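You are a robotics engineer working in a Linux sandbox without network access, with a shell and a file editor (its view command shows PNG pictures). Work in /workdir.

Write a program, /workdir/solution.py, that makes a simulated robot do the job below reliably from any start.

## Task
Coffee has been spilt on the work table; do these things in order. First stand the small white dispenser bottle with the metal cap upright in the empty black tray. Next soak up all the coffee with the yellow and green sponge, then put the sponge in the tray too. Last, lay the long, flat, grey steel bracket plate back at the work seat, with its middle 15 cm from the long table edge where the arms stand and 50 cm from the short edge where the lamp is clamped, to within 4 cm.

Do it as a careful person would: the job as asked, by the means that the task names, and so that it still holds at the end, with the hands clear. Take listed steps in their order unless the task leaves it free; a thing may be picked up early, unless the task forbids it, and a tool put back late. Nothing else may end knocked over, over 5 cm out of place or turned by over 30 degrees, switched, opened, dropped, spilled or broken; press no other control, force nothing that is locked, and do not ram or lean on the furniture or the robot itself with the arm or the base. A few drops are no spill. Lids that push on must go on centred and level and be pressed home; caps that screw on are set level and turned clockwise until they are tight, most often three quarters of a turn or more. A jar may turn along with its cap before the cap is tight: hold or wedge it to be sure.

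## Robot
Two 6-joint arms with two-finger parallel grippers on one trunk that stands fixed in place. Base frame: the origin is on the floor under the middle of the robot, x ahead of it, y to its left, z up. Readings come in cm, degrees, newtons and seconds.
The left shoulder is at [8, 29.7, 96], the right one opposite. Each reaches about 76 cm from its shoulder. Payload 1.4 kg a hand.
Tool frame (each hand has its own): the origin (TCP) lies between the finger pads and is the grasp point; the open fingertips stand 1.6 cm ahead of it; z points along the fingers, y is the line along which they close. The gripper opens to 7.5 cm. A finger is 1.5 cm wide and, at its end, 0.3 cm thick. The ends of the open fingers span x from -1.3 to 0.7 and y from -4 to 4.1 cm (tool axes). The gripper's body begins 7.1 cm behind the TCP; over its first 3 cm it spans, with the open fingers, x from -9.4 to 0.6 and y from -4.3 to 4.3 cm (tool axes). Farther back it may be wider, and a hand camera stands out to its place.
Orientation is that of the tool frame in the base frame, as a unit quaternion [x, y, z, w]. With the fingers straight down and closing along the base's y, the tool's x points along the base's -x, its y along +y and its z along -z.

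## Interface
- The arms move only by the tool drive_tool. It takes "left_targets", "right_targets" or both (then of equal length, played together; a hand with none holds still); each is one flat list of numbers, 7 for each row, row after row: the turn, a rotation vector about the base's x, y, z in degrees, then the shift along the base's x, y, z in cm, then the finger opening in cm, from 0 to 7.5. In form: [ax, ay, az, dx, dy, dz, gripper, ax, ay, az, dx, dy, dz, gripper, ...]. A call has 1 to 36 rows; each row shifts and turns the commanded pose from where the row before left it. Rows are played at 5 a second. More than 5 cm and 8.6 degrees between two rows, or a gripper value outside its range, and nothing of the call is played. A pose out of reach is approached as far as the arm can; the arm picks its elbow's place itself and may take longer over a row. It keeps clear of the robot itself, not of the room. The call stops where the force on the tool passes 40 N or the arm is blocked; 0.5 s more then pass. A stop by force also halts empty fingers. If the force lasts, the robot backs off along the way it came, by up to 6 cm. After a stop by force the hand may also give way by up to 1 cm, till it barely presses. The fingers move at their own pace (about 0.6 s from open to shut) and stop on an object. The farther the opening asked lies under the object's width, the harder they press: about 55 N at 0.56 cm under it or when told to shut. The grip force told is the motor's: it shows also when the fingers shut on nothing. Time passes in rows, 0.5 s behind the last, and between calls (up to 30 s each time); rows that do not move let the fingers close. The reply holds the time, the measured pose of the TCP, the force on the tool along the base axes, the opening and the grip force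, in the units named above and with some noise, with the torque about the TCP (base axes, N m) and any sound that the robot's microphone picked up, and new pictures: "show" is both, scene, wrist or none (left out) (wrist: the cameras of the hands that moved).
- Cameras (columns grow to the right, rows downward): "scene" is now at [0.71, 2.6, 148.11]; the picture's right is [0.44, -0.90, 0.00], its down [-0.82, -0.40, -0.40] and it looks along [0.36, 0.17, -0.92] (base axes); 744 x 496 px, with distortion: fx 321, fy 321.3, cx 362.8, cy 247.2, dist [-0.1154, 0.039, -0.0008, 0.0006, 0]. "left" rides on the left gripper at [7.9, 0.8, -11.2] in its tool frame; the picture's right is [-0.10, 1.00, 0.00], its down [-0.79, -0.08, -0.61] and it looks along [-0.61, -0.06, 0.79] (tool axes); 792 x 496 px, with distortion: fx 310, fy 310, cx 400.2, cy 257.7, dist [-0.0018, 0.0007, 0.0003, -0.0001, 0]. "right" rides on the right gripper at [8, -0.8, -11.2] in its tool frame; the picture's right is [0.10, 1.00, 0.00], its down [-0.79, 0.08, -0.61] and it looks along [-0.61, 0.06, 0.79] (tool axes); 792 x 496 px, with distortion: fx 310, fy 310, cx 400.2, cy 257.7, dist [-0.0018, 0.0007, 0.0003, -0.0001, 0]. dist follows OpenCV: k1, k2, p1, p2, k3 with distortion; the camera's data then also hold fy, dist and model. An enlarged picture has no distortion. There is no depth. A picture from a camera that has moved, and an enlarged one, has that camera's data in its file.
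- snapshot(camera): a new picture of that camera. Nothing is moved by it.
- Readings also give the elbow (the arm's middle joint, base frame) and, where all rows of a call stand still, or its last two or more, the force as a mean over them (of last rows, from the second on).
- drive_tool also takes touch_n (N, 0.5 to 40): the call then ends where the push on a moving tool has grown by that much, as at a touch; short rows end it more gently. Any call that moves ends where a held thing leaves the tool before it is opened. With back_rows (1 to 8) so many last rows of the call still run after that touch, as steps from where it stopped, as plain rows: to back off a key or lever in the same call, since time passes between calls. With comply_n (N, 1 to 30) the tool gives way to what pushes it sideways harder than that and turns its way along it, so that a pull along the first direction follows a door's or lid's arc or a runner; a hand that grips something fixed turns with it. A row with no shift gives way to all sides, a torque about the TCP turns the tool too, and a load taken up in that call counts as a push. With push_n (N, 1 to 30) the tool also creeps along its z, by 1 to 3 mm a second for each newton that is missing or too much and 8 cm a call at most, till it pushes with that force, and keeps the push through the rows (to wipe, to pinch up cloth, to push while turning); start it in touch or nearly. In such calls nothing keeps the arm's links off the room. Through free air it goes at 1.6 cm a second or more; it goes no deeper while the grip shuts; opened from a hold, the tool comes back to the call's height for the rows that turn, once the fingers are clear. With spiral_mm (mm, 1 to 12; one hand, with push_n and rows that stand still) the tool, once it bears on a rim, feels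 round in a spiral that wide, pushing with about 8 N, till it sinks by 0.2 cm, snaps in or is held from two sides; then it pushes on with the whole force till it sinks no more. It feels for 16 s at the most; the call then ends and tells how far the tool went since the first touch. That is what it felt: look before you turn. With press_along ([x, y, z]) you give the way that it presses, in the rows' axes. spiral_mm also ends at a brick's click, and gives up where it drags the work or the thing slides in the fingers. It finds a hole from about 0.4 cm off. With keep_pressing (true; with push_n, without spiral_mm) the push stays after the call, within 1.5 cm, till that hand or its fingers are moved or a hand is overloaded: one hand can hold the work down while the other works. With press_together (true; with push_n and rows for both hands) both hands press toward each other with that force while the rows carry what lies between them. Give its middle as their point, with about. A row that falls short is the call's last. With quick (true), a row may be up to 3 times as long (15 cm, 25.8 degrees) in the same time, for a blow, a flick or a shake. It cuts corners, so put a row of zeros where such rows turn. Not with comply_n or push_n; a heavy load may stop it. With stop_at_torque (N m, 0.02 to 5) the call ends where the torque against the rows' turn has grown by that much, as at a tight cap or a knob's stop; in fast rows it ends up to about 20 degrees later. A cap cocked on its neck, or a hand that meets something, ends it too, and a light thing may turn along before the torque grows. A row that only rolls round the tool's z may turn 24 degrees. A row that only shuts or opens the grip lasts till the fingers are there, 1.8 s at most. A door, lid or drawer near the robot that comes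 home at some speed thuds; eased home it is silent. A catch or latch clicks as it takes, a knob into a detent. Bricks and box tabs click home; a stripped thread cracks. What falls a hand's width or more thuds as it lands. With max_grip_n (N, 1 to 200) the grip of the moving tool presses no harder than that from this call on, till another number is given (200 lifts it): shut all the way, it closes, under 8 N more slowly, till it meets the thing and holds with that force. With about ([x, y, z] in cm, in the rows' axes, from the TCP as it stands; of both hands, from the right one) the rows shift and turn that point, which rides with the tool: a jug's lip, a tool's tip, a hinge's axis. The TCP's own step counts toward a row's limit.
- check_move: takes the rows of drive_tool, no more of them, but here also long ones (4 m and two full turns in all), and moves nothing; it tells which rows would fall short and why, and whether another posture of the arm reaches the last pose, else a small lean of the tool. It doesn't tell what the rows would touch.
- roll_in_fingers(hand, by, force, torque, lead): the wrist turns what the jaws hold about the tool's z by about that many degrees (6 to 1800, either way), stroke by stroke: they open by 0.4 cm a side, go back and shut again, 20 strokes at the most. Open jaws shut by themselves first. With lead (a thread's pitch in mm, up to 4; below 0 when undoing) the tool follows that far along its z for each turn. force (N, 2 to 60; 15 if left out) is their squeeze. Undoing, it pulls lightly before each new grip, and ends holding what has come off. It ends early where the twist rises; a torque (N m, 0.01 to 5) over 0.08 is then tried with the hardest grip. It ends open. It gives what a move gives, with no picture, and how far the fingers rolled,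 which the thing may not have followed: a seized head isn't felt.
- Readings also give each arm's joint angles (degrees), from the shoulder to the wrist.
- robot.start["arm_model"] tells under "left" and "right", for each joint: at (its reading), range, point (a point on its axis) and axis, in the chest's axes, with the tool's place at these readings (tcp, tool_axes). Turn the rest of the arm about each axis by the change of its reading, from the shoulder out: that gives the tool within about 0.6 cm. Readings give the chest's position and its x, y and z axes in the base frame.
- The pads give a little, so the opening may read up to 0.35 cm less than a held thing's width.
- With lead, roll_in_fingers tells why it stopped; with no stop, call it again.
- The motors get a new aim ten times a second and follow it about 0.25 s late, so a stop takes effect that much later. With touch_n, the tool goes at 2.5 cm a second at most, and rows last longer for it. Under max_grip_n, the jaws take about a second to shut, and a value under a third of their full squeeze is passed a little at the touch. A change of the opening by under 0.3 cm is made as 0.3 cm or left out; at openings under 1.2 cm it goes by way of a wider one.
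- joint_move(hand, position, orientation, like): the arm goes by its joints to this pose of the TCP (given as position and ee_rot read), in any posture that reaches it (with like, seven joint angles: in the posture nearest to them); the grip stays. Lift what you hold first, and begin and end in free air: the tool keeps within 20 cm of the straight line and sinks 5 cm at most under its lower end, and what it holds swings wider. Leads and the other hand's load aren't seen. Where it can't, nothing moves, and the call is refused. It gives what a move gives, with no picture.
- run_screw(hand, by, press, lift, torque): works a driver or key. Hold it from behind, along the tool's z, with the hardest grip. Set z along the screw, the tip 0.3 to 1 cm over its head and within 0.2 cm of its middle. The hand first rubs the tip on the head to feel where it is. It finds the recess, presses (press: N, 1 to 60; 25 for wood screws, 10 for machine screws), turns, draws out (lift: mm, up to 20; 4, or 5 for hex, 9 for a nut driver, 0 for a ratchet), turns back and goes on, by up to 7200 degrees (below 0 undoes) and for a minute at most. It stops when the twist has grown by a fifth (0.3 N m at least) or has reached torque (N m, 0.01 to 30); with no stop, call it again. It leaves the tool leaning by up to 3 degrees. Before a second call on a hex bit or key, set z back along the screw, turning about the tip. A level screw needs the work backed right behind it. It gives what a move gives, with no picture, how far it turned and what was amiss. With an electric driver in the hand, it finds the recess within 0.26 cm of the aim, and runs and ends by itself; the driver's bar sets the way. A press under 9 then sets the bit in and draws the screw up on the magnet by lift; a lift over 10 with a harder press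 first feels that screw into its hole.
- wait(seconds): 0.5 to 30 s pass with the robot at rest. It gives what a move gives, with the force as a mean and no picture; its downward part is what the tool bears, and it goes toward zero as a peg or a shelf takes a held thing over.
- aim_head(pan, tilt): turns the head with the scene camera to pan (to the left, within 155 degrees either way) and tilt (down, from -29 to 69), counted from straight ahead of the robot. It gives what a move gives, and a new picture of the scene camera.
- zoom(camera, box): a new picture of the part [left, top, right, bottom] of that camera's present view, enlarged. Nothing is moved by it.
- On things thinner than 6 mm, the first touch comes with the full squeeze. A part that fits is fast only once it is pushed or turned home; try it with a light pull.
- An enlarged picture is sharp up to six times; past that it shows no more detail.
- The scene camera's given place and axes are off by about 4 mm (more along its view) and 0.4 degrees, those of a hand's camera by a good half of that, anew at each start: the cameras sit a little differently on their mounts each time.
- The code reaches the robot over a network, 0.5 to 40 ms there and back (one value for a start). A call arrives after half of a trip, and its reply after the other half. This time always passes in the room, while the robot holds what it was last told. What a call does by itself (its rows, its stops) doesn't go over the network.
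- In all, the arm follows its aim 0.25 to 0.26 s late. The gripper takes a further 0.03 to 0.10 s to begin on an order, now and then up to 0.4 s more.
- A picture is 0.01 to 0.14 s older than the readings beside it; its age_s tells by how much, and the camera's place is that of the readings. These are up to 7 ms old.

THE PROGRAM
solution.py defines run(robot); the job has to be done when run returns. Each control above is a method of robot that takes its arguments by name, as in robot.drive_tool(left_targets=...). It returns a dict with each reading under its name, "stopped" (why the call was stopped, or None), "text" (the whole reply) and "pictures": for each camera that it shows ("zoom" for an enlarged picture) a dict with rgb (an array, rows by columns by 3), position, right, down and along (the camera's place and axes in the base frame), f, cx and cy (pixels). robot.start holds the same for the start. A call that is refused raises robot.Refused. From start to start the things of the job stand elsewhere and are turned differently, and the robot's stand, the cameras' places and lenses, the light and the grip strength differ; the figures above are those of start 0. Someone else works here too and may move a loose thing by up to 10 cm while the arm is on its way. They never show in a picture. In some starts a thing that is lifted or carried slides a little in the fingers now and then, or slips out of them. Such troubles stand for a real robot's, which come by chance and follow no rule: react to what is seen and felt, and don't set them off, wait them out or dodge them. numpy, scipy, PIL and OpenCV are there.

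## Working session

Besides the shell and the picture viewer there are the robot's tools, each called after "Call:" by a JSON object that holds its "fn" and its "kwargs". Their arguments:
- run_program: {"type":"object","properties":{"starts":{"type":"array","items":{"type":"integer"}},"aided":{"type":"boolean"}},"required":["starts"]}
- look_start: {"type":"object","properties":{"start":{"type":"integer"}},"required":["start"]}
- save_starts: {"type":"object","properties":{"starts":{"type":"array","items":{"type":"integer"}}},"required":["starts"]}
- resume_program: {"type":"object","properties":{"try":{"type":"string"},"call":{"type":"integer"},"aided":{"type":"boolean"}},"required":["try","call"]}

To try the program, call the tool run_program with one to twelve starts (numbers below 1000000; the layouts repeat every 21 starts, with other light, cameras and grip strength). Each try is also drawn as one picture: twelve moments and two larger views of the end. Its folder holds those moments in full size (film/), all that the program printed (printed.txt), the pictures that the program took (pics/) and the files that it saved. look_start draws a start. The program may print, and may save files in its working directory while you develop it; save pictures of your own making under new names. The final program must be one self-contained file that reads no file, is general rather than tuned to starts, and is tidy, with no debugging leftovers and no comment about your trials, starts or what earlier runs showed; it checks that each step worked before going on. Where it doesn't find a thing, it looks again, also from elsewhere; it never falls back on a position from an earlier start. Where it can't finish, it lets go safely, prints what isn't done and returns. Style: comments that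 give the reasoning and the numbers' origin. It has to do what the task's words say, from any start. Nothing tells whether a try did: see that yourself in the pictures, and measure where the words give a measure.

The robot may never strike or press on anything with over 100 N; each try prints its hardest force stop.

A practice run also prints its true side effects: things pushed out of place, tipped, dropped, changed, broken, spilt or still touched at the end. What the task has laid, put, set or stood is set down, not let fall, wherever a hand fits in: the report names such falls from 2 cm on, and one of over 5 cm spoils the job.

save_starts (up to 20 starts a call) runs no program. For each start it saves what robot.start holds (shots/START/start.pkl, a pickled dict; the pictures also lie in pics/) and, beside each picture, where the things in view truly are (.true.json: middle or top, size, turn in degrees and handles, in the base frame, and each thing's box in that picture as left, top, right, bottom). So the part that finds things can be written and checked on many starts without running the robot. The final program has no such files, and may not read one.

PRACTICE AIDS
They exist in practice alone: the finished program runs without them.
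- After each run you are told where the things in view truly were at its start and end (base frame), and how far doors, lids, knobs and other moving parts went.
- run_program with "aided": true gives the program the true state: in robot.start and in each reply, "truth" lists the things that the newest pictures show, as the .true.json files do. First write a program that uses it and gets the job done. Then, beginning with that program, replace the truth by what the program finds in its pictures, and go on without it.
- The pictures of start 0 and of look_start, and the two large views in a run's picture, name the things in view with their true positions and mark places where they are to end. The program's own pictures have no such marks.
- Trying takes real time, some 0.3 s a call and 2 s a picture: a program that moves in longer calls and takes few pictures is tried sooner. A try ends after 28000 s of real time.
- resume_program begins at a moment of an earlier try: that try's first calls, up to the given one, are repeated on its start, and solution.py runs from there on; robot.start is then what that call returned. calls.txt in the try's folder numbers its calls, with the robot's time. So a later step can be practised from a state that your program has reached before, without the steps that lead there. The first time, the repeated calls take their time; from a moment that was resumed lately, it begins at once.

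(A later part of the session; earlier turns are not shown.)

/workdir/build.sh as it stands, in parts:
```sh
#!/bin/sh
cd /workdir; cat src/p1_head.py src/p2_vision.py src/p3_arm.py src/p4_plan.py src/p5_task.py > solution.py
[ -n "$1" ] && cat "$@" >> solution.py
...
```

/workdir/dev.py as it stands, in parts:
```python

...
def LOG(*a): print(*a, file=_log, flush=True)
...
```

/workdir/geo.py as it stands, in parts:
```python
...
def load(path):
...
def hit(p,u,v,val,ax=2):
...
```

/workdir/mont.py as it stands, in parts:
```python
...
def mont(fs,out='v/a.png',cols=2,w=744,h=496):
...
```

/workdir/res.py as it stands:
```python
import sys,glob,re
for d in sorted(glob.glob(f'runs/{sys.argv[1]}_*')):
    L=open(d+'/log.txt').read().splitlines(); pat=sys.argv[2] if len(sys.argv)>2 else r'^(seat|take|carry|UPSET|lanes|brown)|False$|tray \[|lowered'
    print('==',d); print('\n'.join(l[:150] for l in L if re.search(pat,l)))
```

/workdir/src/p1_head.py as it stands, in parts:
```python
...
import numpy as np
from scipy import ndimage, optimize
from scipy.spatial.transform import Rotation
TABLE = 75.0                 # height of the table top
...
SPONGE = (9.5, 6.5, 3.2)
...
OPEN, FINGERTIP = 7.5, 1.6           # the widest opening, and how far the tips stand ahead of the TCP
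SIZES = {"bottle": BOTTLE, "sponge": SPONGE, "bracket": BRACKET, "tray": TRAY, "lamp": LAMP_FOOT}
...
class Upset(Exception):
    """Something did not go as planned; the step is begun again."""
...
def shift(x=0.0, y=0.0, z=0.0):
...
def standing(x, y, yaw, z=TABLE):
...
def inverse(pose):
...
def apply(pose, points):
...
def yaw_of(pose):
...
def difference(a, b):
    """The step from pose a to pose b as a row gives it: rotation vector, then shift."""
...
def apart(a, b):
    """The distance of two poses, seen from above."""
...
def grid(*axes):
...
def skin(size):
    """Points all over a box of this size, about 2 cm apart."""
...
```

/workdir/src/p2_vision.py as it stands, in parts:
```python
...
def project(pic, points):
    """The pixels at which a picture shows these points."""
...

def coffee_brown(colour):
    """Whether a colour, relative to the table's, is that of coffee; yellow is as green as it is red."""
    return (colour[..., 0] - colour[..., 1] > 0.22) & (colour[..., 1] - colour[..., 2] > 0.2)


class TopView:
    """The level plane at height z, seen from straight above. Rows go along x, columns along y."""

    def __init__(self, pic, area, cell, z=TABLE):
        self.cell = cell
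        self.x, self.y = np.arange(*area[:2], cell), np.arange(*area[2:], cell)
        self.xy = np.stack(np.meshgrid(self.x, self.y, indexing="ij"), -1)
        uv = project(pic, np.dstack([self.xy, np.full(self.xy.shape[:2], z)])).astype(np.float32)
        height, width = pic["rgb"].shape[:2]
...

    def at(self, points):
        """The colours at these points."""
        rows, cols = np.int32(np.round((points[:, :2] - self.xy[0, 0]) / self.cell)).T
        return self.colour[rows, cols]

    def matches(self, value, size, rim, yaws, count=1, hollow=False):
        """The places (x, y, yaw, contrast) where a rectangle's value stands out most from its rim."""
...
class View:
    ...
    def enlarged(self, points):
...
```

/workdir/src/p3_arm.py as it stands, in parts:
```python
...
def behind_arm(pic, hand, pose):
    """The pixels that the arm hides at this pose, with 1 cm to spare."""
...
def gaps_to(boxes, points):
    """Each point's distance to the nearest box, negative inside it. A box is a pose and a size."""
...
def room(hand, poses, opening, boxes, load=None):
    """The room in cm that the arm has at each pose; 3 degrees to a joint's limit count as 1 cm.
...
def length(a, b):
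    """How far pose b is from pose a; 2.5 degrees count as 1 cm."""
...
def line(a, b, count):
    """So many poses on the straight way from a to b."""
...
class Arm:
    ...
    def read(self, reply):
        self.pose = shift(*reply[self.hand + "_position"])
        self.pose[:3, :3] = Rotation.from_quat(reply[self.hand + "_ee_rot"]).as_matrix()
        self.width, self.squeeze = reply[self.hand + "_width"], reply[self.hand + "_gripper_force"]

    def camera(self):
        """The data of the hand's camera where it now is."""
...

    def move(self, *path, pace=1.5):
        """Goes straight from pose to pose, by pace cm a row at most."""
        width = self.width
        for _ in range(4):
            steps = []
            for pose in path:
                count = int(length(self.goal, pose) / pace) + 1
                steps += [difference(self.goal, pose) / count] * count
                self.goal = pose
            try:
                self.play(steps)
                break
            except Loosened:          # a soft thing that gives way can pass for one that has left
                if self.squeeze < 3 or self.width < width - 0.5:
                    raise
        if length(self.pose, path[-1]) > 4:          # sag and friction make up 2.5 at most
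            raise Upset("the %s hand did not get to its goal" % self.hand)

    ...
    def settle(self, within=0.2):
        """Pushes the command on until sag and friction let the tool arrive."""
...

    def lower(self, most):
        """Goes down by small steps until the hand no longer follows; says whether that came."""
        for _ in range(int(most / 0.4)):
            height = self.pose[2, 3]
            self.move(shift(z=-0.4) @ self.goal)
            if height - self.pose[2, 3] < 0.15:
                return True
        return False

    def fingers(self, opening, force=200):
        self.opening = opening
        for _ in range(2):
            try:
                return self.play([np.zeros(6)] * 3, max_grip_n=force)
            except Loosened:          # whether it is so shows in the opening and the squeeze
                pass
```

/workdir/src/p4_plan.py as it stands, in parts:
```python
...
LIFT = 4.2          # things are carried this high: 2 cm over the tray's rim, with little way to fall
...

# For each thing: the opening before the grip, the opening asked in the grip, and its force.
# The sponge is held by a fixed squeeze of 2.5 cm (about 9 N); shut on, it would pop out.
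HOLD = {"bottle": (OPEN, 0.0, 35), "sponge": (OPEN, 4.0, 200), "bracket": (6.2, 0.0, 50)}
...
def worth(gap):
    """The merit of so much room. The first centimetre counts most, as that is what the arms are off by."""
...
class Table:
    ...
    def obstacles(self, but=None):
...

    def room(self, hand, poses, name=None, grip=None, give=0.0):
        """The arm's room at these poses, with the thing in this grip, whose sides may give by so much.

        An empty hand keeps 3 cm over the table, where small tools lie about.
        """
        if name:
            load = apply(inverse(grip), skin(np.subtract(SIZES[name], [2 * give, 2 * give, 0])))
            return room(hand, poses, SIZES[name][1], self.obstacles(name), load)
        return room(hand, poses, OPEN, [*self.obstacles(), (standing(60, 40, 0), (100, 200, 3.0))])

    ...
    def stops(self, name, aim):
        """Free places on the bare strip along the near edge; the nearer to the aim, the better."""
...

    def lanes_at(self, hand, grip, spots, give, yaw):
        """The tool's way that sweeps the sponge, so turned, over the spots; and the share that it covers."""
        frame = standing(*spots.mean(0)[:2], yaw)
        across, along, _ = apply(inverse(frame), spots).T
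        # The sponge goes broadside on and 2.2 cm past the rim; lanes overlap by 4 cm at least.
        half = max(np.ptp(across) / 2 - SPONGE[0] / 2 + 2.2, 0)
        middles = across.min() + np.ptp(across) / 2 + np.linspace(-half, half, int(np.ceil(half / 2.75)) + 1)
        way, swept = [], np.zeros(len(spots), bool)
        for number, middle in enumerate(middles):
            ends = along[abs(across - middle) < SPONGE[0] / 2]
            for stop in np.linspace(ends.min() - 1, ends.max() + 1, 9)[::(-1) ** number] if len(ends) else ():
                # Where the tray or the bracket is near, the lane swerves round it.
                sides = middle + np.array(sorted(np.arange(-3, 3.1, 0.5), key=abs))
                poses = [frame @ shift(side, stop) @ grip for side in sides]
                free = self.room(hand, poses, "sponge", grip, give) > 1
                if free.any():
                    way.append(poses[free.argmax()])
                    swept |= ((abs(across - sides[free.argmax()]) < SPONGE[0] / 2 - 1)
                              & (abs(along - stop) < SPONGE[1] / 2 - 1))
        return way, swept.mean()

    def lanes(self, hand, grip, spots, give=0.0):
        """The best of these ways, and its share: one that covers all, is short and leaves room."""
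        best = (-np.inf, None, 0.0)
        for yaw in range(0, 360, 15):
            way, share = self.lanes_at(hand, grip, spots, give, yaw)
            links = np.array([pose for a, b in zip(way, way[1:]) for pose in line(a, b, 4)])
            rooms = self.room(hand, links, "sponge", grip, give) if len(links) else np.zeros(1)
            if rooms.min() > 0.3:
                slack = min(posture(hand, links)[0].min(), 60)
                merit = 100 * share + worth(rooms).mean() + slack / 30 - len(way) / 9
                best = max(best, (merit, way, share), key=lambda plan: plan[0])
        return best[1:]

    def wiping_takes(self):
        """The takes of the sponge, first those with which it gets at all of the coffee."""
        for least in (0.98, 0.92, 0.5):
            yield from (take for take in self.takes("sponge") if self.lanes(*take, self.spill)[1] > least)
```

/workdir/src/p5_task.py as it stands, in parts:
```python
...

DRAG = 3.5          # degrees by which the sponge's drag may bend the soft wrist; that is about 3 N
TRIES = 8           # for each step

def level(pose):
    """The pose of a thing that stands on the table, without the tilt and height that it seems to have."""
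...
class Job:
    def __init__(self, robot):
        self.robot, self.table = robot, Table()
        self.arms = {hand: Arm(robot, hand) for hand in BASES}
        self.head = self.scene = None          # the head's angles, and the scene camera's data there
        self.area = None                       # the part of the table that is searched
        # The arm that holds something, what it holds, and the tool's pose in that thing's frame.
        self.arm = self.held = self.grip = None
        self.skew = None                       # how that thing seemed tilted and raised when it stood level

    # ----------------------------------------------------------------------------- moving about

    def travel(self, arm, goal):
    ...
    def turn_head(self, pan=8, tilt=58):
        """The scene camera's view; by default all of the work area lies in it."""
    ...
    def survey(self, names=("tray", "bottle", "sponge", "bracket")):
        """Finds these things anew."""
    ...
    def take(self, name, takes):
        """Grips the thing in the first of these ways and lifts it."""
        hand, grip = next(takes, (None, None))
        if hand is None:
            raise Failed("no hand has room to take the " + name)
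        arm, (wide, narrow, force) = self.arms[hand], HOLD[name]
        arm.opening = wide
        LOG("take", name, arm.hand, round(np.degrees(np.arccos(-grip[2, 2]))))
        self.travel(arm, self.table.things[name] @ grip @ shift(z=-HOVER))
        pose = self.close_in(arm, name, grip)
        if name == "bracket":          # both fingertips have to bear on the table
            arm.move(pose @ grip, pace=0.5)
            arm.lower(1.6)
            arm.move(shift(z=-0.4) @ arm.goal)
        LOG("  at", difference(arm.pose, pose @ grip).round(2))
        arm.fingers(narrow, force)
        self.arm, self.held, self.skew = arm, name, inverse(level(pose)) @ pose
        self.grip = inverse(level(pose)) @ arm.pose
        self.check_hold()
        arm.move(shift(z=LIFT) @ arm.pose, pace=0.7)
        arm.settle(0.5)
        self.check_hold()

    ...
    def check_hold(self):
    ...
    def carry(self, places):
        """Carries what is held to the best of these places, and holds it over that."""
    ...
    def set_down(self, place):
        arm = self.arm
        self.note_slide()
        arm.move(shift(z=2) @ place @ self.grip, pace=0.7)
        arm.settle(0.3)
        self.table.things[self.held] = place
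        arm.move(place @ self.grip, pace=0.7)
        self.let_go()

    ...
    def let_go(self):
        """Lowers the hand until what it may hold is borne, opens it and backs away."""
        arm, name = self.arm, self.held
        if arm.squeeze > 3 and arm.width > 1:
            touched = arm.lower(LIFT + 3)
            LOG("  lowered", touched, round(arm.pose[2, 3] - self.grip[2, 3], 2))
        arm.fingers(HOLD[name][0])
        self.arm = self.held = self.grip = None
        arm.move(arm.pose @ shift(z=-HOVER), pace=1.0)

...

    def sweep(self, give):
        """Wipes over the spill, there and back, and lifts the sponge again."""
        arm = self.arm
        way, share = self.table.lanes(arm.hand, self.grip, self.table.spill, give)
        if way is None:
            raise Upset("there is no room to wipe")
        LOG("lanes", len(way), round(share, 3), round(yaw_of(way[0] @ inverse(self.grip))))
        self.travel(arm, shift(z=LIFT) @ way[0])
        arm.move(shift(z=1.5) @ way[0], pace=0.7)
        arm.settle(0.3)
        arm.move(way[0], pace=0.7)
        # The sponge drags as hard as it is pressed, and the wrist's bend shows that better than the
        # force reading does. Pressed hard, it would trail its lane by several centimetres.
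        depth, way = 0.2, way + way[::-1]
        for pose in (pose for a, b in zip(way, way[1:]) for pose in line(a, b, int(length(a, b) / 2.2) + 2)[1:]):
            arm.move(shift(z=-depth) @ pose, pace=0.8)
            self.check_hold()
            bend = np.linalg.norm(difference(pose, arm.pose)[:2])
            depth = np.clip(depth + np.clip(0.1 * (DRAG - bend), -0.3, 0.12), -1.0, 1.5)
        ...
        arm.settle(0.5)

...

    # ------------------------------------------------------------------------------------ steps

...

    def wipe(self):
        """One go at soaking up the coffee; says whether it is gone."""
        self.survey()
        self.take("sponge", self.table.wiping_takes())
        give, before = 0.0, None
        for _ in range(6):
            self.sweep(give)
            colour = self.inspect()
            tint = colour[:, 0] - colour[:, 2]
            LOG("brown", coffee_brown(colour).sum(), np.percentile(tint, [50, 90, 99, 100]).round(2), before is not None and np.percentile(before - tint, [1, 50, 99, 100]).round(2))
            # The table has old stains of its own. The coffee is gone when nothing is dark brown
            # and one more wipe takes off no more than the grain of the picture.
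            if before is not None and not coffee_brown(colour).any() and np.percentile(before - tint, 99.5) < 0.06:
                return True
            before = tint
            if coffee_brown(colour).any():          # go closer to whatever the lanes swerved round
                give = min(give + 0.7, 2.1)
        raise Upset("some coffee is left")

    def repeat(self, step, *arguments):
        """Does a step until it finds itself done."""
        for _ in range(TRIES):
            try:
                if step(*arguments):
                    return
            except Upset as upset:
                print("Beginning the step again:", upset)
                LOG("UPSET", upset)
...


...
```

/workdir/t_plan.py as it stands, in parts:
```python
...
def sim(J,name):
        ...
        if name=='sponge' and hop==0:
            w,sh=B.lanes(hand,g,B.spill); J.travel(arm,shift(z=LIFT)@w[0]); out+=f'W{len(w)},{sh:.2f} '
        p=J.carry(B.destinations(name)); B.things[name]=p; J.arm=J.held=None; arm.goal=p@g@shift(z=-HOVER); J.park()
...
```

Call:
{"fn": "run_program", "kwargs": {"starts": [18,4,7], "aided": true}}

```text
start 18: the program ran to its end; ended at 402 s after 349 calls; force stops 0; side effects: none; picture: runs/014_start18/film.png
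truly, at the start (base frame, cm): alcohol dispenser middle [39.0, -1.0, 79.6], turned 175.0 degrees; parts tray top [51.7, 15.1, 75.4], turned -168.0 degrees; sponge middle [49.4, 36.7, 76.6]; steel bracket middle [25.4, 1.0, 75.1], turned -132.0 degrees; stained table front top [30.0, 17.0, 75.0], turned -90.0 degrees; pliers middle [34.9, 47.8, 75.8], turned -178.0 degrees; keyboard flat lead middle [36.7, 59.6, 77.7], turned to -0.1 degrees (shut -25.0, open 150.0); lamp switch middle [47.5, -23.6, 78.2], turned to 12.0 degrees (shut -12.0, open 12.0); keyboard flat lead end middle [42.0, 61.4, 78.3], turned to -0.0 degrees (shut -25.0, open 150.0); small screwdriver middle [61.1, 60.5, 76.7], turned 84.0 degrees; black parts tray middle [51.7, 15.1, 76.1], turned -168.0 degrees; tweezers arm middle [57.1, 65.4, 76.1], turned to -0.0 degrees (shut 0.0, open 3.0); big flat screwdriver middle [36.3, 76.0, 77.0], turned 65.0 degrees; steel tweezers middle [57.0, 64.9, 75.6], turned -94.0 degrees; steel pry tool middle [50.4, 70.6, 75.4], turned -92.0 degrees; laptop top case middle [37.1, 74.0, 75.6], turned -90.0 degrees
truly, at the end (base frame, cm): alcohol dispenser middle [59.3, 19.7, 80.0], turned -177.0 degrees; parts tray top [53.3, 17.4, 75.4], turned -179.0 degrees; sponge middle [49.0, 17.6, 77.0]; steel bracket middle [34.8, 20.8, 75.1], turned 170.0 degrees; stained table front top [30.0, 17.0, 75.0], turned -90.0 degrees; keyboard flat lead middle [36.7, 59.6, 77.7], turned to -0.1 degrees (shut -25.0, open 150.0); keyboard flat lead end middle [42.0, 61.4, 78.3], turned to -0.0 degrees (shut -25.0, open 150.0); big flat screwdriver middle [36.3, 76.0, 77.0], turned 65.0 degrees; pliers middle [34.9, 47.8, 75.8], turned -178.0 degrees; laptop top case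 middle [37.1, 74.0, 75.6], turned -90.0 degrees; new laptop keyboard middle [40.2, 74.3, 75.6], turned -90.0 degrees; steel pry tool middle [50.4, 70.6, 75.4], turned -92.0 degrees; silicone repair mat middle [45.7, 73.3, 75.4], turned -90.0 degrees; tweezers arm middle [57.1, 65.4, 76.1], turned to -0.0 degrees (shut 0.0, open 3.0); steel tweezers middle [57.0, 64.9, 75.6], turned -94.0 degrees; plastic chip middle [54.5, 71.6, 75.3], turned -82.0 degrees
truly, parts that move: keyboard flat lead turns from -25 (shut) to 150 (open) degrees: -0.1 at the start, -0.1 to -0.1 on the way, -0.1 at the end; lamp switch turns from -12 (shut) to 12 (open) degrees: 12 at the start, 12 to 12 on the way, 12 at the end; keyboard flat lead end turns from -25 (shut) to 150 (open) degrees: -0 at the start, -0 to -0 on the way, -0 at the end; tweezers arm turns from 0 (shut) to 3 (open) degrees: -0 at the start, -0 to -0 on the way, -0 at the end; kitchen scale tare button slides from 0 (shut) to 2 (open) mm: -0 at the start, -0 to -0 on the way, -0 at the end

start 4: the program ran to its end; ended at 372 s after 336 calls; force stops 0; side effects: none; picture: runs/014_start4/film.png
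truly, at the start (base frame, cm): alcohol dispenser middle [54.6, -15.0, 79.6], turned -48.0 degrees; parts tray top [52.8, 4.5, 75.4], turned 85.0 degrees; sponge middle [41.6, 28.2, 76.6]; steel bracket middle [33.8, -9.2, 75.1], turned 15.0 degrees; stained table front top [35.0, 12.0, 75.0], turned -90.0 degrees; black parts tray middle [52.8, 4.5, 76.1], turned 85.0 degrees; pliers middle [39.9, 42.8, 75.8], turned -178.0 degrees; lamp switch middle [52.5, -28.6, 78.2], turned to 12.0 degrees (shut -12.0, open 12.0); keyboard flat lead middle [41.7, 54.6, 77.7], turned to -0.1 degrees (shut -25.0, open 150.0); insulating tape middle [71.7, 17.0, 75.9], turned -90.0 degrees; keyboard flat lead end middle [47.0, 56.4, 78.3], turned to -0.0 degrees (shut -25.0, open 150.0)
truly, at the end (base frame, cm): alcohol dispenser middle [52.4, -1.7, 80.0], turned -2.0 degrees; parts tray top [52.8, 4.5, 75.4], turned 85.0 degrees; sponge middle [53.2, 7.9, 77.0]; steel bracket middle [38.8, 15.0, 75.1], turned -23.0 degrees; stained table front top [35.0, 12.0, 75.0], turned -90.0 degrees; keyboard flat lead middle [41.7, 54.6, 77.7], turned to -0.1 degrees (shut -25.0, open 150.0); big flat screwdriver middle [41.3, 71.0, 77.0], turned 65.0 degrees; keyboard flat lead end middle [47.0, 56.4, 78.3], turned to -0.0 degrees (shut -25.0, open 150.0); laptop top case middle [42.1, 69.0, 75.6], turned -90.0 degrees; new laptop keyboard middle [45.2, 69.3, 75.6], turned -90.0 degrees; pliers middle [39.9, 42.8, 75.8], turned -178.0 degrees; silicone repair mat middle [50.7, 68.3, 75.4], turned -90.0 degrees; steel pry tool middle [55.4, 65.6, 75.4], turned -92.0 degrees; black plastic strip middle [57.2, 71.8, 75.7], turned -106.0 degrees; plastic chip middle [59.5, 66.6, 75.3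], turned -82.0 degrees; tweezers arm middle [62.0, 60.4, 76.1], turned to -0.0 degrees (shut 0.0, open 3.0)
truly, parts that move: lamp switch turns from -12 (shut) to 12 (open) degrees: 12 at the start, 12 to 12 on the way, 12 at the end; keyboard flat lead turns from -25 (shut) to 150 (open) degrees: -0.1 at the start, -0.1 to -0.1 on the way, -0.1 at the end; keyboard flat lead end turns from -25 (shut) to 150 (open) degrees: -0 at the start, -0 to -0 on the way, -0 at the end; tweezers arm turns from 0 (shut) to 3 (open) degrees: -0 at the start, -0 to -0 on the way, -0 at the end
Beginning the step again: the bracket is not in the fingers
Beginning the step again: the bracket is not in the fingers

start 7: the program ran to its end; ended at 376 s after 345 calls; force stops 0; side effects: none; picture: runs/014_start7/film.png
truly, at the start (base frame, cm): alcohol dispenser middle [46.9, -26.9, 79.6], turned 6.0 degrees; parts tray top [53.7, -4.5, 75.4], turned 97.0 degrees; sponge middle [38.8, 18.5, 76.6]; steel bracket middle [36.5, -6.0, 75.1], turned -148.0 degrees; stained table front top [25.0, 7.0, 75.0], turned -90.0 degrees; lamp switch middle [42.5, -33.6, 78.2], turned to 12.0 degrees (shut -12.0, open 12.0); pliers middle [29.9, 37.8, 75.8], turned -178.0 degrees; black parts tray middle [53.7, -4.5, 76.1], turned 97.0 degrees; insulating tape middle [69.2, 12.0, 75.9], turned -90.0 degrees; torch middle [71.2, 0.0, 77.2], turned -90.0 degrees
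truly, at the end (base frame, cm): alcohol dispenser middle [52.4, -10.7, 80.0], turned 11.0 degrees; parts tray top [53.7, -4.5, 75.4], turned 97.0 degrees; sponge middle [53.5, 2.4, 77.0]; steel bracket middle [29.8, 12.6, 75.1], turned -151.0 degrees; stained table front top [25.0, 7.0, 75.0], turned -90.0 degrees; keyboard flat lead end middle [37.0, 51.4, 78.3], turned to -0.0 degrees (shut -25.0, open 150.0); big flat screwdriver middle [31.3, 66.0, 77.0], turned 65.0 degrees; keyboard flat lead middle [31.7, 49.6, 77.7], turned to -0.1 degrees (shut -25.0, open 150.0); new laptop keyboard middle [35.2, 64.3, 75.6], turned -90.0 degrees; laptop top case middle [32.1, 64.0, 75.6], turned -90.0 degrees; silicone repair mat middle [40.7, 63.3, 75.4], turned -90.0 degrees; steel pry tool middle [45.4, 60.6, 75.4], turned -92.0 degrees; black plastic strip middle [47.2, 66.8, 75.7], turned -106.0 degrees; tweezers arm middle [52.0, 55.4, 76.1], turned to -0.0 degrees (shut 0.0, open 3.0); steel tweezers middle [52.0, 54.9, 75.6], turned -94.0 degrees; grey plastic strip middle [53.2, 65.8, 75.6], turned -97.0 degrees
truly, parts that move: lamp switch turns from -12 (shut) to 12 (open) degrees: 12 at the start, 12 to 12 on the way, 12 at the end; tweezers arm turns from 0 (shut) to 3 (open) degrees: -0 at the start, -0 to -0 on the way, -0 at the end; keyboard flat lead end turns from -25 (shut) to 150 (open) degrees: -0 at the start, -0 to -0 on the way, -0 at the end; keyboard flat lead turns from -25 (shut) to 150 (open) degrees: -0.1 at the start, -0.1 to -0.1 on the way, -0.1 at the end
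Beginning the step again: the bottle is no longer where it was
Beginning the step again: the left hand did not get to its goal
```

```bash
cd /workdir && python3 res.py 014 '^(take|UPSET|lanes|brown|SHORT)|False$|tray \['; echo; grep "wipe" runs/014_start18/log.txt | head -44 | cut -c7-90
```

```text
== runs/014_start18
found tray [52.1 15.  74.5] 12
take bottle left 25
  tray [-0.1 -0.2 -0.4 -0.  -0.1 -0.5]
found tray [52.1 15.  74.5] 12
found tray [52.1 15.  74.5] 12
take sponge left 20
lanes 19 0.96 -105
brown 13 [0.01 0.11 0.29 1.11] False
lanes 21 0.993 150
brown 0 [0.   0.08 0.26 0.29] [-0.03  0.    0.19  1.08]
lanes 21 0.993 150
brown 0 [0.   0.08 0.26 0.29] [-0.01 -0.    0.    0.01]
  tray [  0.1   0.  -10.3   1.9   2.2  -0.4]
  tray [ 0.3  0.5  0.1 -0.1  0.  -0.6]
found tray [54.1 17.3 74.3] 1
found tray [54.1 17.3 74.3] 2
take bracket left 0
found tray [54.1 17.3 74.3] 1
== runs/014_start4
found tray [52.5  4.5 74.7] 85
take bottle right 30
  tray [ 0.2  0.7 -0.1 -0.4 -0.1  0.2]
found tray [52.5  4.5 74.7] 85
found tray [52.5  4.5 74.7] 85
take sponge left 0
lanes 21 0.998 -105
brown 0 [0.01 0.1  0.28 0.3 ] False
lanes 21 0.998 -105
brown 0 [0.01 0.1  0.28 0.3 ] [-0.   -0.    0.01  0.03]
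  tray [ 0.3  0.6 -0.7 -0.3 -0.2  0.1]
found tray [52.5  4.5 74.7] 85
found tray [52.5  4.5 74.7] 85
take bracket left 10
UPSET the bracket is not in the fingers
found tray [52.5  4.5 74.7] 85
take bracket left 10
UPSET the bracket is not in the fingers
found tray [52.5  4.5 74.7] 85
take bracket left 10
found tray [52.5  4.5 74.7] 85
== runs/014_start7
found tray [54.2 -3.7 74.5] 97
take bottle right 20
  sight 0.1 False
UPSET the bottle is no longer where it was
found tray [54.2 -3.7 74.5] 97
take bottle right 15
  tray [-0.1  0.4 -0.2 -0.4  0.  -0.2]
found tray [54.2 -3.7 74.6] 97
found tray [54.2 -3.7 74.6] 97
take sponge left 30
lanes 19 0.999 75
UPSET the left hand did not get to its goal
found tray [54.2 -3.7 74.6] 97
take sponge left 30
lanes 20 0.999 75
brown 3 [0.03 0.12 0.33 0.78] False
lanes 20 0.999 75
brown 0 [0.03 0.12 0.32 0.6 ] [-0.01  0.    0.03  0.43]
  tray [-0.1  0.7  0.  -0.4 -0.  -0.1]
found tray [54.2 -3.6 74.6] 97
found tray [54.2 -3.6 74.6] 97
take bracket left 10
found tray [54.2 -3.6 74.6] 97

 1.2 0.32 [-4.2, 2.5, 2.4] [-0.7  0.2  0. ]
 1.9 0.44 [-4.7, 2.0, 3.2] [-1.   0.2 -0.1]
 2.5 0.54 [-6.9, 2.7, 5.2] [-1.3  0.4 -0.2]
 2.2 0.66 [-4.1, 1.4, 4.4] [-1.1  0.2 -0.2]
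 2.8 0.73 [-5.1, 1.0, 4.5] [-1.5  0.4 -0.2]
 2.0 0.85 [-2.6, 3.2, 3.9] [-0.7  0.8 -0.2]
 1.5 0.97 [-2.3, 4.4, 5.4] [-0.2  0.8 -0.2]
 1.8 1.09 [-2.9, 4.3, 4.6] [ 0.1  0.9 -0.3]
 3.0 1.14 [3.5, -0.4, 4.7] [ 1.4  0.1 -0.3]
 5.3 0.96 [5.8, 0.7, 3.7] [ 2.6 -0.3 -0.3]
 5.4 0.77 [4.7, -0.8, 2.5] [ 2.6 -0.6 -0.3]
 5.0 0.61 [4.5, -0.2, 1.6] [ 2.5 -0.7 -0.2]
 4.4 0.52 [4.9, -2.6, 1.5] [ 2.3 -0.6 -0.2]
 2.7 0.59 [0.4, 3.5, 2.3] [ 1.1  0.1 -0.1]
 2.4 0.7 [0.3, 4.1, 4.3] [ 0.8  0.5 -0.2]
 3.0 0.76 [-3.4, 4.4, 5.0] [-0.3  1.2 -0.3]
 3.9 0.71 [-4.9, 2.3, 5.6] [-1.2  1.4 -0.4]
 3.6 0.71 [-3.4, 1.0, 4.4] [-1.2  1.1 -0.3]
 3.0 0.76 [-4.9, 2.8, 5.1] [-1.1  0.8 -0.3]
 2.4 0.88 [-5.3, 3.8, 4.5] [-1.   0.7 -0.3]
 3.4 0.89 [-3.9, 4.0, 5.7] [-1.2  1.1 -0.3]
 3.3 0.91 [-4.1, 5.3, 5.4] [-1.1  1.2 -0.3]
 3.3 0.92 [-3.4, 4.9, 5.9] [-1.1  1.2 -0.3]
 2.1 1.04 [3.9, -1.8, 3.2] [-0.5  0.5 -0.4]
 0.6 1.16 [1.0, -4.0, 4.0] [ 0.1 -0.3 -0.5]
 2.7 1.24 [3.3, -2.0, 5.0] [ 1.4 -0.8 -0.4]
 5.6 1.03 [4.4, -1.2, 3.7] [ 2.7 -1.2 -0.5]
 6.1 0.77 [2.6, -0.8, 4.6] [ 2.8 -1.3 -0.4]
 5.5 0.57 [4.0, -2.1, 2.0] [ 2.5 -1.2 -0.3]
 4.5 0.46 [5.4, -2.3, 0.0] [ 2.1 -1.  -0.2]
 3.3 0.49 [0.7, -3.8, 1.3] [ 1.4 -1.2 -0.2]
 2.4 0.59 [1.7, -4.2, 2.1] [ 1.  -0.9 -0.2]
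 0.8 0.71 [-3.6, -1.7, 3.8] [-0.2 -0.4 -0.3]
 2.2 0.83 [-4.5, -0.1, 5.0] [-1.2  0.1 -0.4]
 4.8 0.7 [-6.9, 0.7, 6.6] [-2.3  0.5 -0.4]
 3.9 0.66 [-4.3, 1.1, 4.9] [-1.8  0.4 -0.4]
 2.8 0.74 [-3.6, 2.9, 4.2] [-1.3  0.4 -0.3]
 2.0 0.86 [-0.3, -4.4, 4.5] [-0.8 -0.5 -0.5]
 1.6 0.98 [0.9, -4.3, 4.7] [-0.4 -1.  -0.5]
 1.9 1.1 [0.2, -4.0, 4.5] [ 0.1 -1.2 -0.6]
 3.7 1.07 [2.9, -4.2, 3.7] [ 1.4 -1.5 -0.5]
 5.8 0.84 [3.0, -1.7, 3.9] [ 2.4 -1.7 -0.4]
 5.4 0.66 [3.7, -3.0, 2.1] [ 2.3 -1.3 -0.3]
 4.6 0.55 [3.2, -2.3, 1.5] [ 2.  -1.  -0.3]
```

```bash
cd /workdir && grep -B9 "UPSET the bracket" runs/014_start4/log.txt | cut -c1-130; grep -B7 "UPSET the left" runs/014_start7/log.txt | cut -c1-130
```

```text
    . l 1 [33.9 -8.7 77.8] [ 0.4  0.4  0.5 -0.1  0.1 -0.1] 6.19 [-1.6, 2.0, 0.1]
    . l 1 [34.1 -8.9 77.9] [-0.4 -0.2  0.3  0.1 -0.1  0. ] 6.19 [1.3, -2.3, -1.1]
  sight -0.03 [-0.1 -0.  -0.1  0.1 -0.1  0.1]
  off 1.2 0.03
    . l 3 [34.2 -9.2 77.9] [-0.9 -0.5  0.2  0.1 -0.2  1.1] 6.19 [-3.1, 4.2, 1.1]
    . l 1 [34.4 -9.6 77.8] [-1.4 -0.9  0.2  0.2 -0.5  1.4] 6.19 [-5.0, 6.3, 1.8]
    . l 1 [34.5 -9.6 77.5] [-1.7 -1.   0.3  0.3 -0.5  1.5] 6.19 [1.0, -2.4, 0.9]
  at [ 1.67  1.01 -0.32 -0.33  0.52 -0.68]
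    . l 3 [34.5 -9.6 77.3] [-1.6 -1.1  0.3  0.3 -0.5  1.3] 0.0 [-0.3, -0.4, 1.0]
UPSET the bracket is not in the fingers
--
    . l 2 [33.9 -8.6 77.6] [ 0.2  0.4  0.1 -0.1  0.1 -0.3] 6.24 [-2.7, 1.9, -1.3]
    . l 1 [34.  -8.9 78. ] [-0.3 -0.2  0.2  0.  -0.1  0.1] 6.24 [2.2, -2.8, -1.0]
  sight -0.05 [ 0.  -0.2 -0.1  0.1 -0.1  0.1]
  off 1.2 0.01
    . l 3 [34.1 -9.2 78. ] [-1.  -0.4  0.2  0.  -0.2  1.2] 6.24 [0.4, -0.2, 0.2]
    . l 1 [34.4 -9.5 78. ] [-1.6 -0.9  0.3  0.3 -0.4  1.6] 6.24 [-3.2, 5.1, 1.8]
    . l 1 [34.4 -9.6 77.8] [-1.8 -1.   0.2  0.3 -0.5  1.8] 6.24 [1.7, -1.4, 1.0]
  at [ 1.85  1.   -0.18 -0.3   0.52 -0.96]
    . l 3 [34.4 -9.6 77.5] [-1.6 -1.   0.2  0.3 -0.5  1.5] 0.0 [-1.7, 3.4, 2.0]
UPSET the bracket is not in the fingers
    . l 2 [24.6 16.3 77.4] [ 0.6 -0.2  0.4  0.2  0.5  0. ] 4.17 [-0.6, 4.7, 6.4]
  wipe 0.6 0.88 [-0.6, 4.7, 6.4] [ 0.2  0.5 -0.7]
    . l 2 [24.8 16.3 77.3] [ 1.8  2.5  0.4 -1.1  0.9  0. ] 4.13 [-4.5, 4.5, 11.0]
  wipe 3.0 0.93 [-4.5, 4.5, 11.0] [-1.1  0.9 -0.9]
    . l 2 [25.  16.3 77.3] [ 3.   5.6  0.6 -2.5  1.3  0.1] 4.11 [-6.2, 5.8, 12.7]
  wipe 6.4 0.64 [-6.2, 5.8, 12.7] [-2.5  1.3 -0.9]
    . l 3 [25.2 16.3 77.3] [ 4.   8.5  0.8 -3.8  1.7 -0.2] 4.1 [-7.4, 4.1, 10.9]
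UPSET the left hand did not get to its goal
```

```bash
cd /workdir && python3 - <<'E'
import glob,json,numpy as np,cv2
from mont import mont
from geo import load
ims=[]
for s in (18,7):
    fs=sorted(glob.glob(f'runs/014_start{s}/pics/*zoom.png')); sel=[]
    last=None
    for f in fs:
        p=json.load(open(f[:-4]+'.json'))
        if p['position'][2]>140: sel.append((f,round(p['f']),round(p['cx']),round(p['cy'])))
    import collections
    c=collections.Counter(x[1:] for x in sel)
    print(s,[(x[0][-12:-9],x[1]) for x in sel])
E
```

```text
18 [('008', 590), ('009', 590), ('010', 1943), ('011', 2152), ('012', 1534), ('046', 1053), ('059', 590), ('060', 2286), ('061', 2152), ('063', 1561), ('064', 590), ('065', 2286), ('066', 2152), ('067', 1561), ('169', 2158), ('248', 2158), ('320', 2158), ('327', 1060), ('329', 1048), ('340', 590), ('341', 2306), ('342', 2357), ('343', 1561), ('344', 590), ('345', 2306), ('346', 2357), ('347', 1561), ('384', 590), ('385', 2306), ('386', 2357), ('387', 2291)]
7 [('007', 502), ('008', 502), ('009', 2010), ('010', 2378), ('011', 1989), ('017', 502), ('018', 2099), ('020', 2378), ('021', 1989), ('049', 1250), ('063', 502), ('064', 2130), ('065', 2378), ('066', 2170), ('067', 502), ('068', 2130), ('069', 2378), ('070', 2170), ('151', 502), ('152', 2130), ('153', 2534), ('154', 1989), ('247', 1970), ('319', 1970), ('328', 1250), ('339', 502), ('340', 2130), ('341', 3105), ('342', 1989), ('343', 502), ('344', 2130), ('345', 3105), ('346', 2170), ('380', 502), ('381', 2130), ('382', 3105), ('383', 2050)]
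```

```bash
cd /workdir && python3 - <<'E'
from mont import mont
a='runs/014_start18/pics/%s_zoom.png'; b='runs/014_start7/pics/%s_zoom.png'
mont([a%'064',a%'169',a%'248',b%'067',b%'247',b%'319'],cols=3,w=500,h=336)
E
```

```text
(no output)
```

View /workdir/v/a.png

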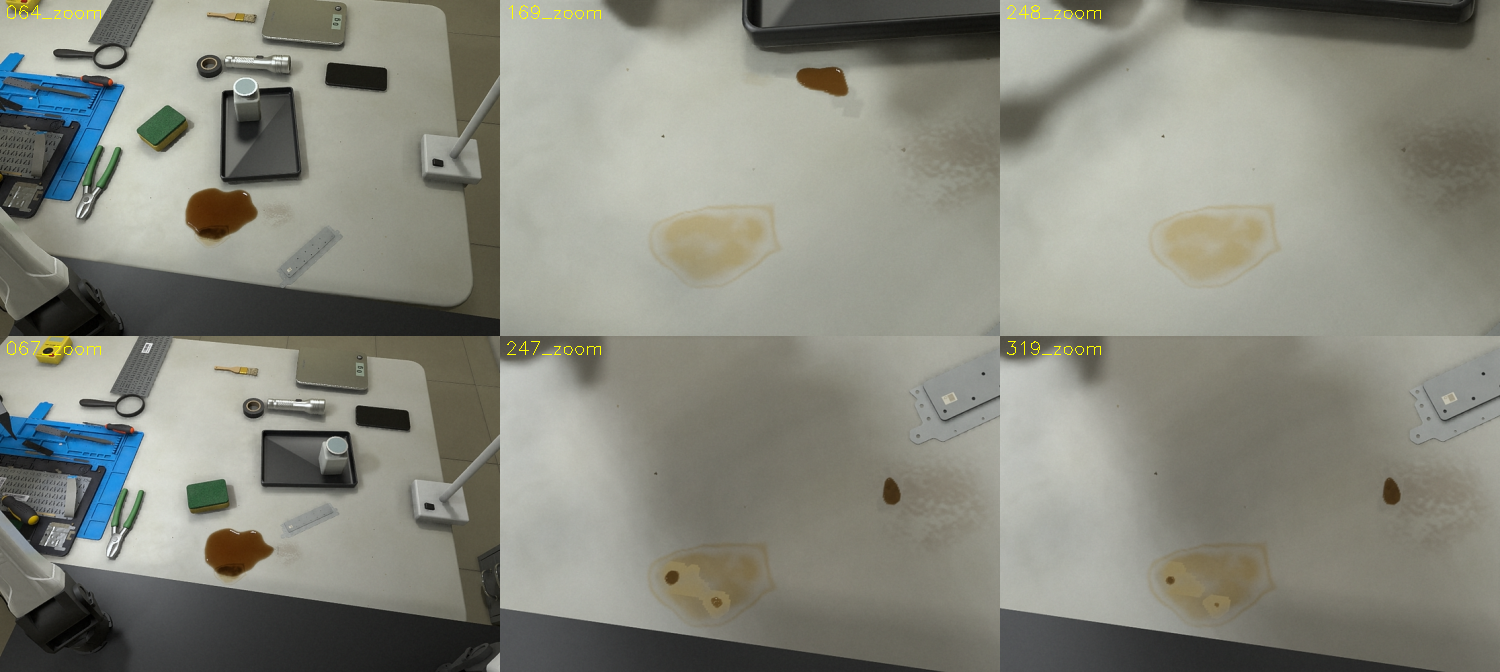

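```bash
cd /workdir
python3 - <<'E'
def sub(f,a,b):
    s=open(f).read(); assert s.count(a)==1,(f,a,s.count(a)); open(f,'w').write(s.replace(a,b))
def between(f,a,b,new):
    s=open(f).read(); i=s.index(a); j=s.index(b,i) if b else len(s); open(f,'w').write(s[:i]+new+s[j:])
f='src/p3_arm.py'
sub(f,'''reply[self.hand + "_gripper_force"]
''','''reply[self.hand + "_gripper_force"]
        self.force = reply[self.hand + "_force"]
''')
sub(f,'''    def move(self, *path, pace=1.5):
        """Goes straight from pose to pose, by pace cm a row at most."""''','''    def move(self, *path, pace=1.5, within=4.0):
        """Goes straight from pose to pose, by pace cm a row at most. Sag and friction leave it 2.5 cm off at most."""''')
sub(f,'''> 4:          # sag and friction make up 2.5 at most''','''> within:''')
between(f,"    def lower(self","    def fingers(",'''    def lower(self):
        """Goes straight down by small steps until the hand, once under way, no longer follows.

        At first the joints' friction may hold it through 2 cm of command.
        """
        first = aim = self.goal
        top, still = self.pose[2, 3], 0
        while still < (1 if top - self.pose[2, 3] > 0.5 else 6) and first[2, 3] - aim[2, 3] < 10:
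            height = self.pose[2, 3]
            self.goal = shift(z=aim[2, 3] - height) @ self.pose          # undoes any drift to the side
            aim = shift(z=-0.4) @ aim
            self.move(aim)
            still = still + 1 if height - self.pose[2, 3] < 0.12 else 0

''')
f='src/p4_plan.py'
between(f,"    def room(self, hand, poses, name","        return room(hand, poses, OPEN",'''    def room(self, hand, poses, name=None, grip=None, pad=0.0):
        """The arm's room at these poses with the thing in this grip, if other things were so much wider.

        An empty hand keeps 3 cm over the table, where small tools lie about.
        """
        if name:
            boxes = [(pose, np.add(size, [2 * pad, 2 * pad, 0])) for pose, size in self.obstacles(name)]
            return room(hand, poses, SIZES[name][1], boxes, apply(inverse(grip), skin(SIZES[name])))
''')
sub(f,"def lanes_at(self, hand, grip, spots, give, yaw):","def lanes_at(self, hand, grip, yaw):")
sub(f,'''over the spots; and the share that it covers."""
''','''over the spill; and the share that it covers."""
        spots = self.spill
''')
sub(f,'''"sponge", grip, give) > 1''','''"sponge", grip, BERTH) > 1''')
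sub(f,"def lanes(self, hand, grip, spots, give=0.0):","def lanes(self, hand, grip):")
sub(f,"self.lanes_at(hand, grip, spots, give, yaw)","self.lanes_at(hand, grip, yaw)")
sub(f,'''"sponge", grip, give) if len''','''"sponge", grip, BERTH) if len''')
sub(f,'''
# For each thing: the opening before''','''BERTH = 1.2         # more room for the sliding sponge, since it would drag along what it brushes

# For each thing: the opening before''')
between(f,"    def wiping_takes(",None,'''    def wiping_takes(self):
        """The best few takes of the sponge, first those with which it gets at most of the coffee."""
        takes = itertools.islice(self.takes("sponge"), 5)
        return iter(sorted(takes, key=lambda take: -round(20 * self.lanes(*take)[1])))

    def dab(self, hand, grip, spots, pad, yaw):
        """A short stroke that ends with the sponge on the spots, coming head-on to whatever is near them."""
        steps = np.arange(-4.5, 4.6, 0.5)
        ends = np.array([standing(*(spots.mean(0)[:2] + [x, y]), yaw + by)
                         for x, y, by in grid(steps, steps, range(-90, 91, 15))])
        # How far the spots lie inside the sponge's rim, whose corners are rounded by 1 cm.
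        out = abs((spots - ends[:, None, :3, 3]) @ ends[:, :3, :2]) - np.divide(SPONGE[:2], 2) + 1
        inside = (1 - np.linalg.norm(np.maximum(out, 0), axis=-1) - np.minimum(out.max(-1), 0)).min(1)
        has = self.room(hand, ends @ grip, "sponge", grip, pad)
        merits = np.minimum(np.minimum(inside, has), 2.2) + 0.02 * (inside + np.minimum(has, 3))
        if has.max() < 0.3:
            return None
        end = ends[np.where(has < 0.3, -np.inf, merits).argmax()] @ grip
        strokes = [line(shift(5 * np.cos(way), 5 * np.sin(way)) @ end, end, 4) for way in np.radians(range(0, 360, 20))]
        return list(max(strokes, key=lambda poses: worth(self.room(hand, poses, "sponge", grip, pad)).sum()))
''')
f='src/p2_vision.py'
sub(f,'''
    def at(self, points):
        """The colours at these points."""
        rows, cols = np.int32(np.round((points[:, :2] - self.xy[0, 0]) / self.cell)).T
        return self.colour[rows, cols]
''','')
between(f,"def coffee_brown(","class TopView",'''def coffee_brown(colour):
    """Whether a colour, relative to the table's, is that of coffee.

    Coffee is 0.6 to 1.1 more red than blue, the table's old stain 0.35 at most. Yellow is nearly
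    as green as it is red.
    """
    red, green, blue = np.moveaxis(colour, -1, 0)
    return (red - blue > 0.45) & (red - green > 0.25 * (red - blue)) & (green - blue > 0.15)


''')
s=open(f).read()
s+='''
    def drops(self, spill):
        """The brown points within 2.5 cm of where the spill was."""
        low, high = spill.min(0) - 4, spill.max(0) + 4
        area = (low[0], high[0], low[1], high[1])
        top = TopView(self.enlarged(grid(area[:2], area[2:], [TABLE])), area, 0.15)
        spots = top.xy[top.seen & coffee_brown(top.colour)]
        spots = np.c_[spots, np.full(len(spots), TABLE)]
        LOG("tint", np.percentile(top.colour[..., 0] - top.colour[..., 2], [50, 97, 99.5, 100]).round(2))
        return spots[spatial.KDTree(spill).query(spots)[0] < 2.5]
'''
open(f,'w').write(s)
sub('src/p1_head.py',"from scipy import ndimage, optimize","from scipy import ndimage, optimize, spatial")
f='src/p5_task.py'
sub(f,'''            arm.move(pose @ grip, pace=0.5)
            arm.lower(1.6)
''','''            arm.lower()
''')
sub(f,'''        self.grip = inverse(level(pose)) @ arm.pose
''','''        self.grip = inverse(level(pose)) @ arm.pose
        moved = apart(pose, self.table.things[name]) > 1.5
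        self.bias = np.zeros(2) if moved else (pose - self.table.things[name])[:2, 3]
        LOG("  bias", self.bias.round(1))
''')
sub(f,'''when it stood level
''','''when it stood level
        self.bias = None                       # where the hand found it, less where the scene camera did
        self.sweeps = 0                        # how often all of the spill has been wiped over
''')
sub(f,'''        arm.move(place @ self.grip, pace=0.7)
        self.let_go()''','''        self.let_go()''')
sub(f,'''arm.move(shift(z=2) @ place @ self.grip, pace=0.7)
        arm.settle(0.3)''','''arm.move(shift(z=1.8) @ place @ self.grip, pace=0.7)
        arm.settle(0.3)''')
sub(f,'''            touched = arm.lower(LIFT + 3)
            LOG("  lowered", touched, ''','''            arm.lower()
            LOG("  lowered", ''')
between(f,"    def sweep(self","    # ------------------------------------------------------------------------------------ steps",'''    def rub(self, way, times):
        """Wipes along the way and back so many times, and lifts the sponge again."""
        arm, depth = self.arm, 0.2
        self.travel(arm, shift(z=LIFT) @ way[0])
        way = [shift(*self.bias) @ pose for pose in way]
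        arm.move(shift(z=1.5) @ way[0], pace=0.7)
        arm.settle(0.3)
        arm.move(way[0], pace=0.7)
        for leg in [way, way[::-1]] * times:
            for pose in (pose for a, b in zip(leg, leg[1:]) for pose in line(a, b, int(length(a, b) / 2.2) + 2)[1:]):
                arm.move(shift(z=-depth) @ pose, pace=0.8, within=7)
                self.check_hold()
                # The sponge drags as hard as it is pressed. Pressed hard, it would trail its way by
                # many centimetres, so the depth is held where the wrist's bend and the force are small.
                bend = np.linalg.norm(difference(pose, arm.pose)[:2])
                too_deep = max(0.15 * (bend - BEND), 0.08 * (arm.force[2] - PRESS))
                depth = np.clip(depth - np.clip(too_deep, -0.12, 0.5), -1.0, 1.5)
                LOG("  wipe", round(bend, 1), round(depth, 2), arm.force, difference(pose, arm.pose)[3:].round(1))
            for _ in range(3 * (leg is way)):          # at the far end, make up for the trailing
                if apart(arm.pose, way[-1]) > 0.3:
                    arm.move(shift(*0.8 * (way[-1] - arm.pose)[:2, 3]) @ arm.goal, pace=0.8, within=7)
        arm.move(shift(z=LIFT) @ way[0], pace=0.7)
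        arm.settle(0.5)

    def leftovers(self):
        """Holds the sponge aside and returns the points where coffee is still to be seen."""
        view, spill = self.turn_head(), self.table.spill
        cols, rows = np.int32(project(view.pic, spill)).T
        self.carry([(pose, merit) for pose, merit in self.table.stops("sponge", self.table.seat)
                    if not behind_arm(view.pic, self.arm.hand, shift(z=LIFT) @ pose @ self.grip)[rows, cols].any()
                    and np.linalg.norm(spill - pose[:3, 3], axis=1).min() > 8])
        spots = view.drops(spill)
        return spots[gaps_to(self.table.obstacles("sponge"), spots) > 0.3]          # the bracket has a tan label

''')
between(f,"    def wipe(self","    def repeat(",'''    def wipe(self):
        """One go at soaking up the coffee; says whether it is gone."""
        self.survey()
        self.take("sponge", self.table.wiping_takes())
        hand = self.arm.hand
        while self.sweeps < 2:          # the first leaves a film that is too pale to see
            way, share = self.table.lanes(hand, self.grip)
            if way is None:
                raise Upset("there is no room to wipe")
            LOG("lanes", len(way), round(share, 3), round(yaw_of(way[0] @ inverse(self.grip))))
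            self.rub(way, 1)
            self.sweeps += 1
        for pad in (0.0, -0.3, -0.7, -1.0):          # ever closer to what the lanes swerved round
            spots = self.leftovers()
            LOG("brown", len(spots), spots[::max(len(spots) // 3, 1), :2].round(1).tolist())
            if not len(spots):
                return True
            while len(spots):
                near = np.linalg.norm(spots - spots[0], axis=1) < 4
                way = self.table.dab(hand, self.grip, spots[near], pad, yaw_of(self.arm.goal @ inverse(self.grip)))
                if way:
                    LOG("dab", (way[-1] @ inverse(self.grip))[:2, 3].round(1), round(yaw_of(way[-1] @ inverse(self.grip))), (way[0] - way[-1])[:2, 3].round(1))
                    self.rub(way, 2)
                spots = spots[~near]
        raise Upset("some coffee is left")

''')
sub(f,"DRAG = 3.5          # degrees by which the sponge's drag may bend the soft wrist; that is about 3 N\n",
"BEND, PRESS = 3.3, 7.0          # while wiping: the wrist's bend in degrees (3 N of drag), and the most force\n")
sub(f,"TRIES = 8           # for each step","TRIES = 8                       # for each step")
sub('t_plan.py',"B.lanes(hand,g,B.spill)","B.lanes(hand,g)")
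E
./build.sh dev.py; cat > t_drop.py <<'E'
exec(''.join(open(f'src/{f}.py').read() for f in ('p1_head','p2_vision')))
from geo import load,hit
for f in ('runs/014_start18/pics/169_zoom.png','runs/014_start18/pics/248_zoom.png','runs/014_start7/pics/247_zoom.png','runs/014_start7/pics/319_zoom.png'):
    p=load(f); c=hit(p,372,250,75); top=TopView(p,(c[0]-9,c[0]+9,c[1]-11,c[1]+11),0.15); b=coffee_brown(top.colour)&top.seen
    l,n=ndimage.label(b); print(f,n,np.bincount(l.ravel())[1:])
E
python3 t_drop.py
```

```text
1335 solution.py
runs/014_start18/pics/169_zoom.png 1 [158]
runs/014_start18/pics/248_zoom.png 0 []
runs/014_start7/pics/247_zoom.png 3 [10 20 46]
runs/014_start7/pics/319_zoom.png 3 [ 1  4 46]
```

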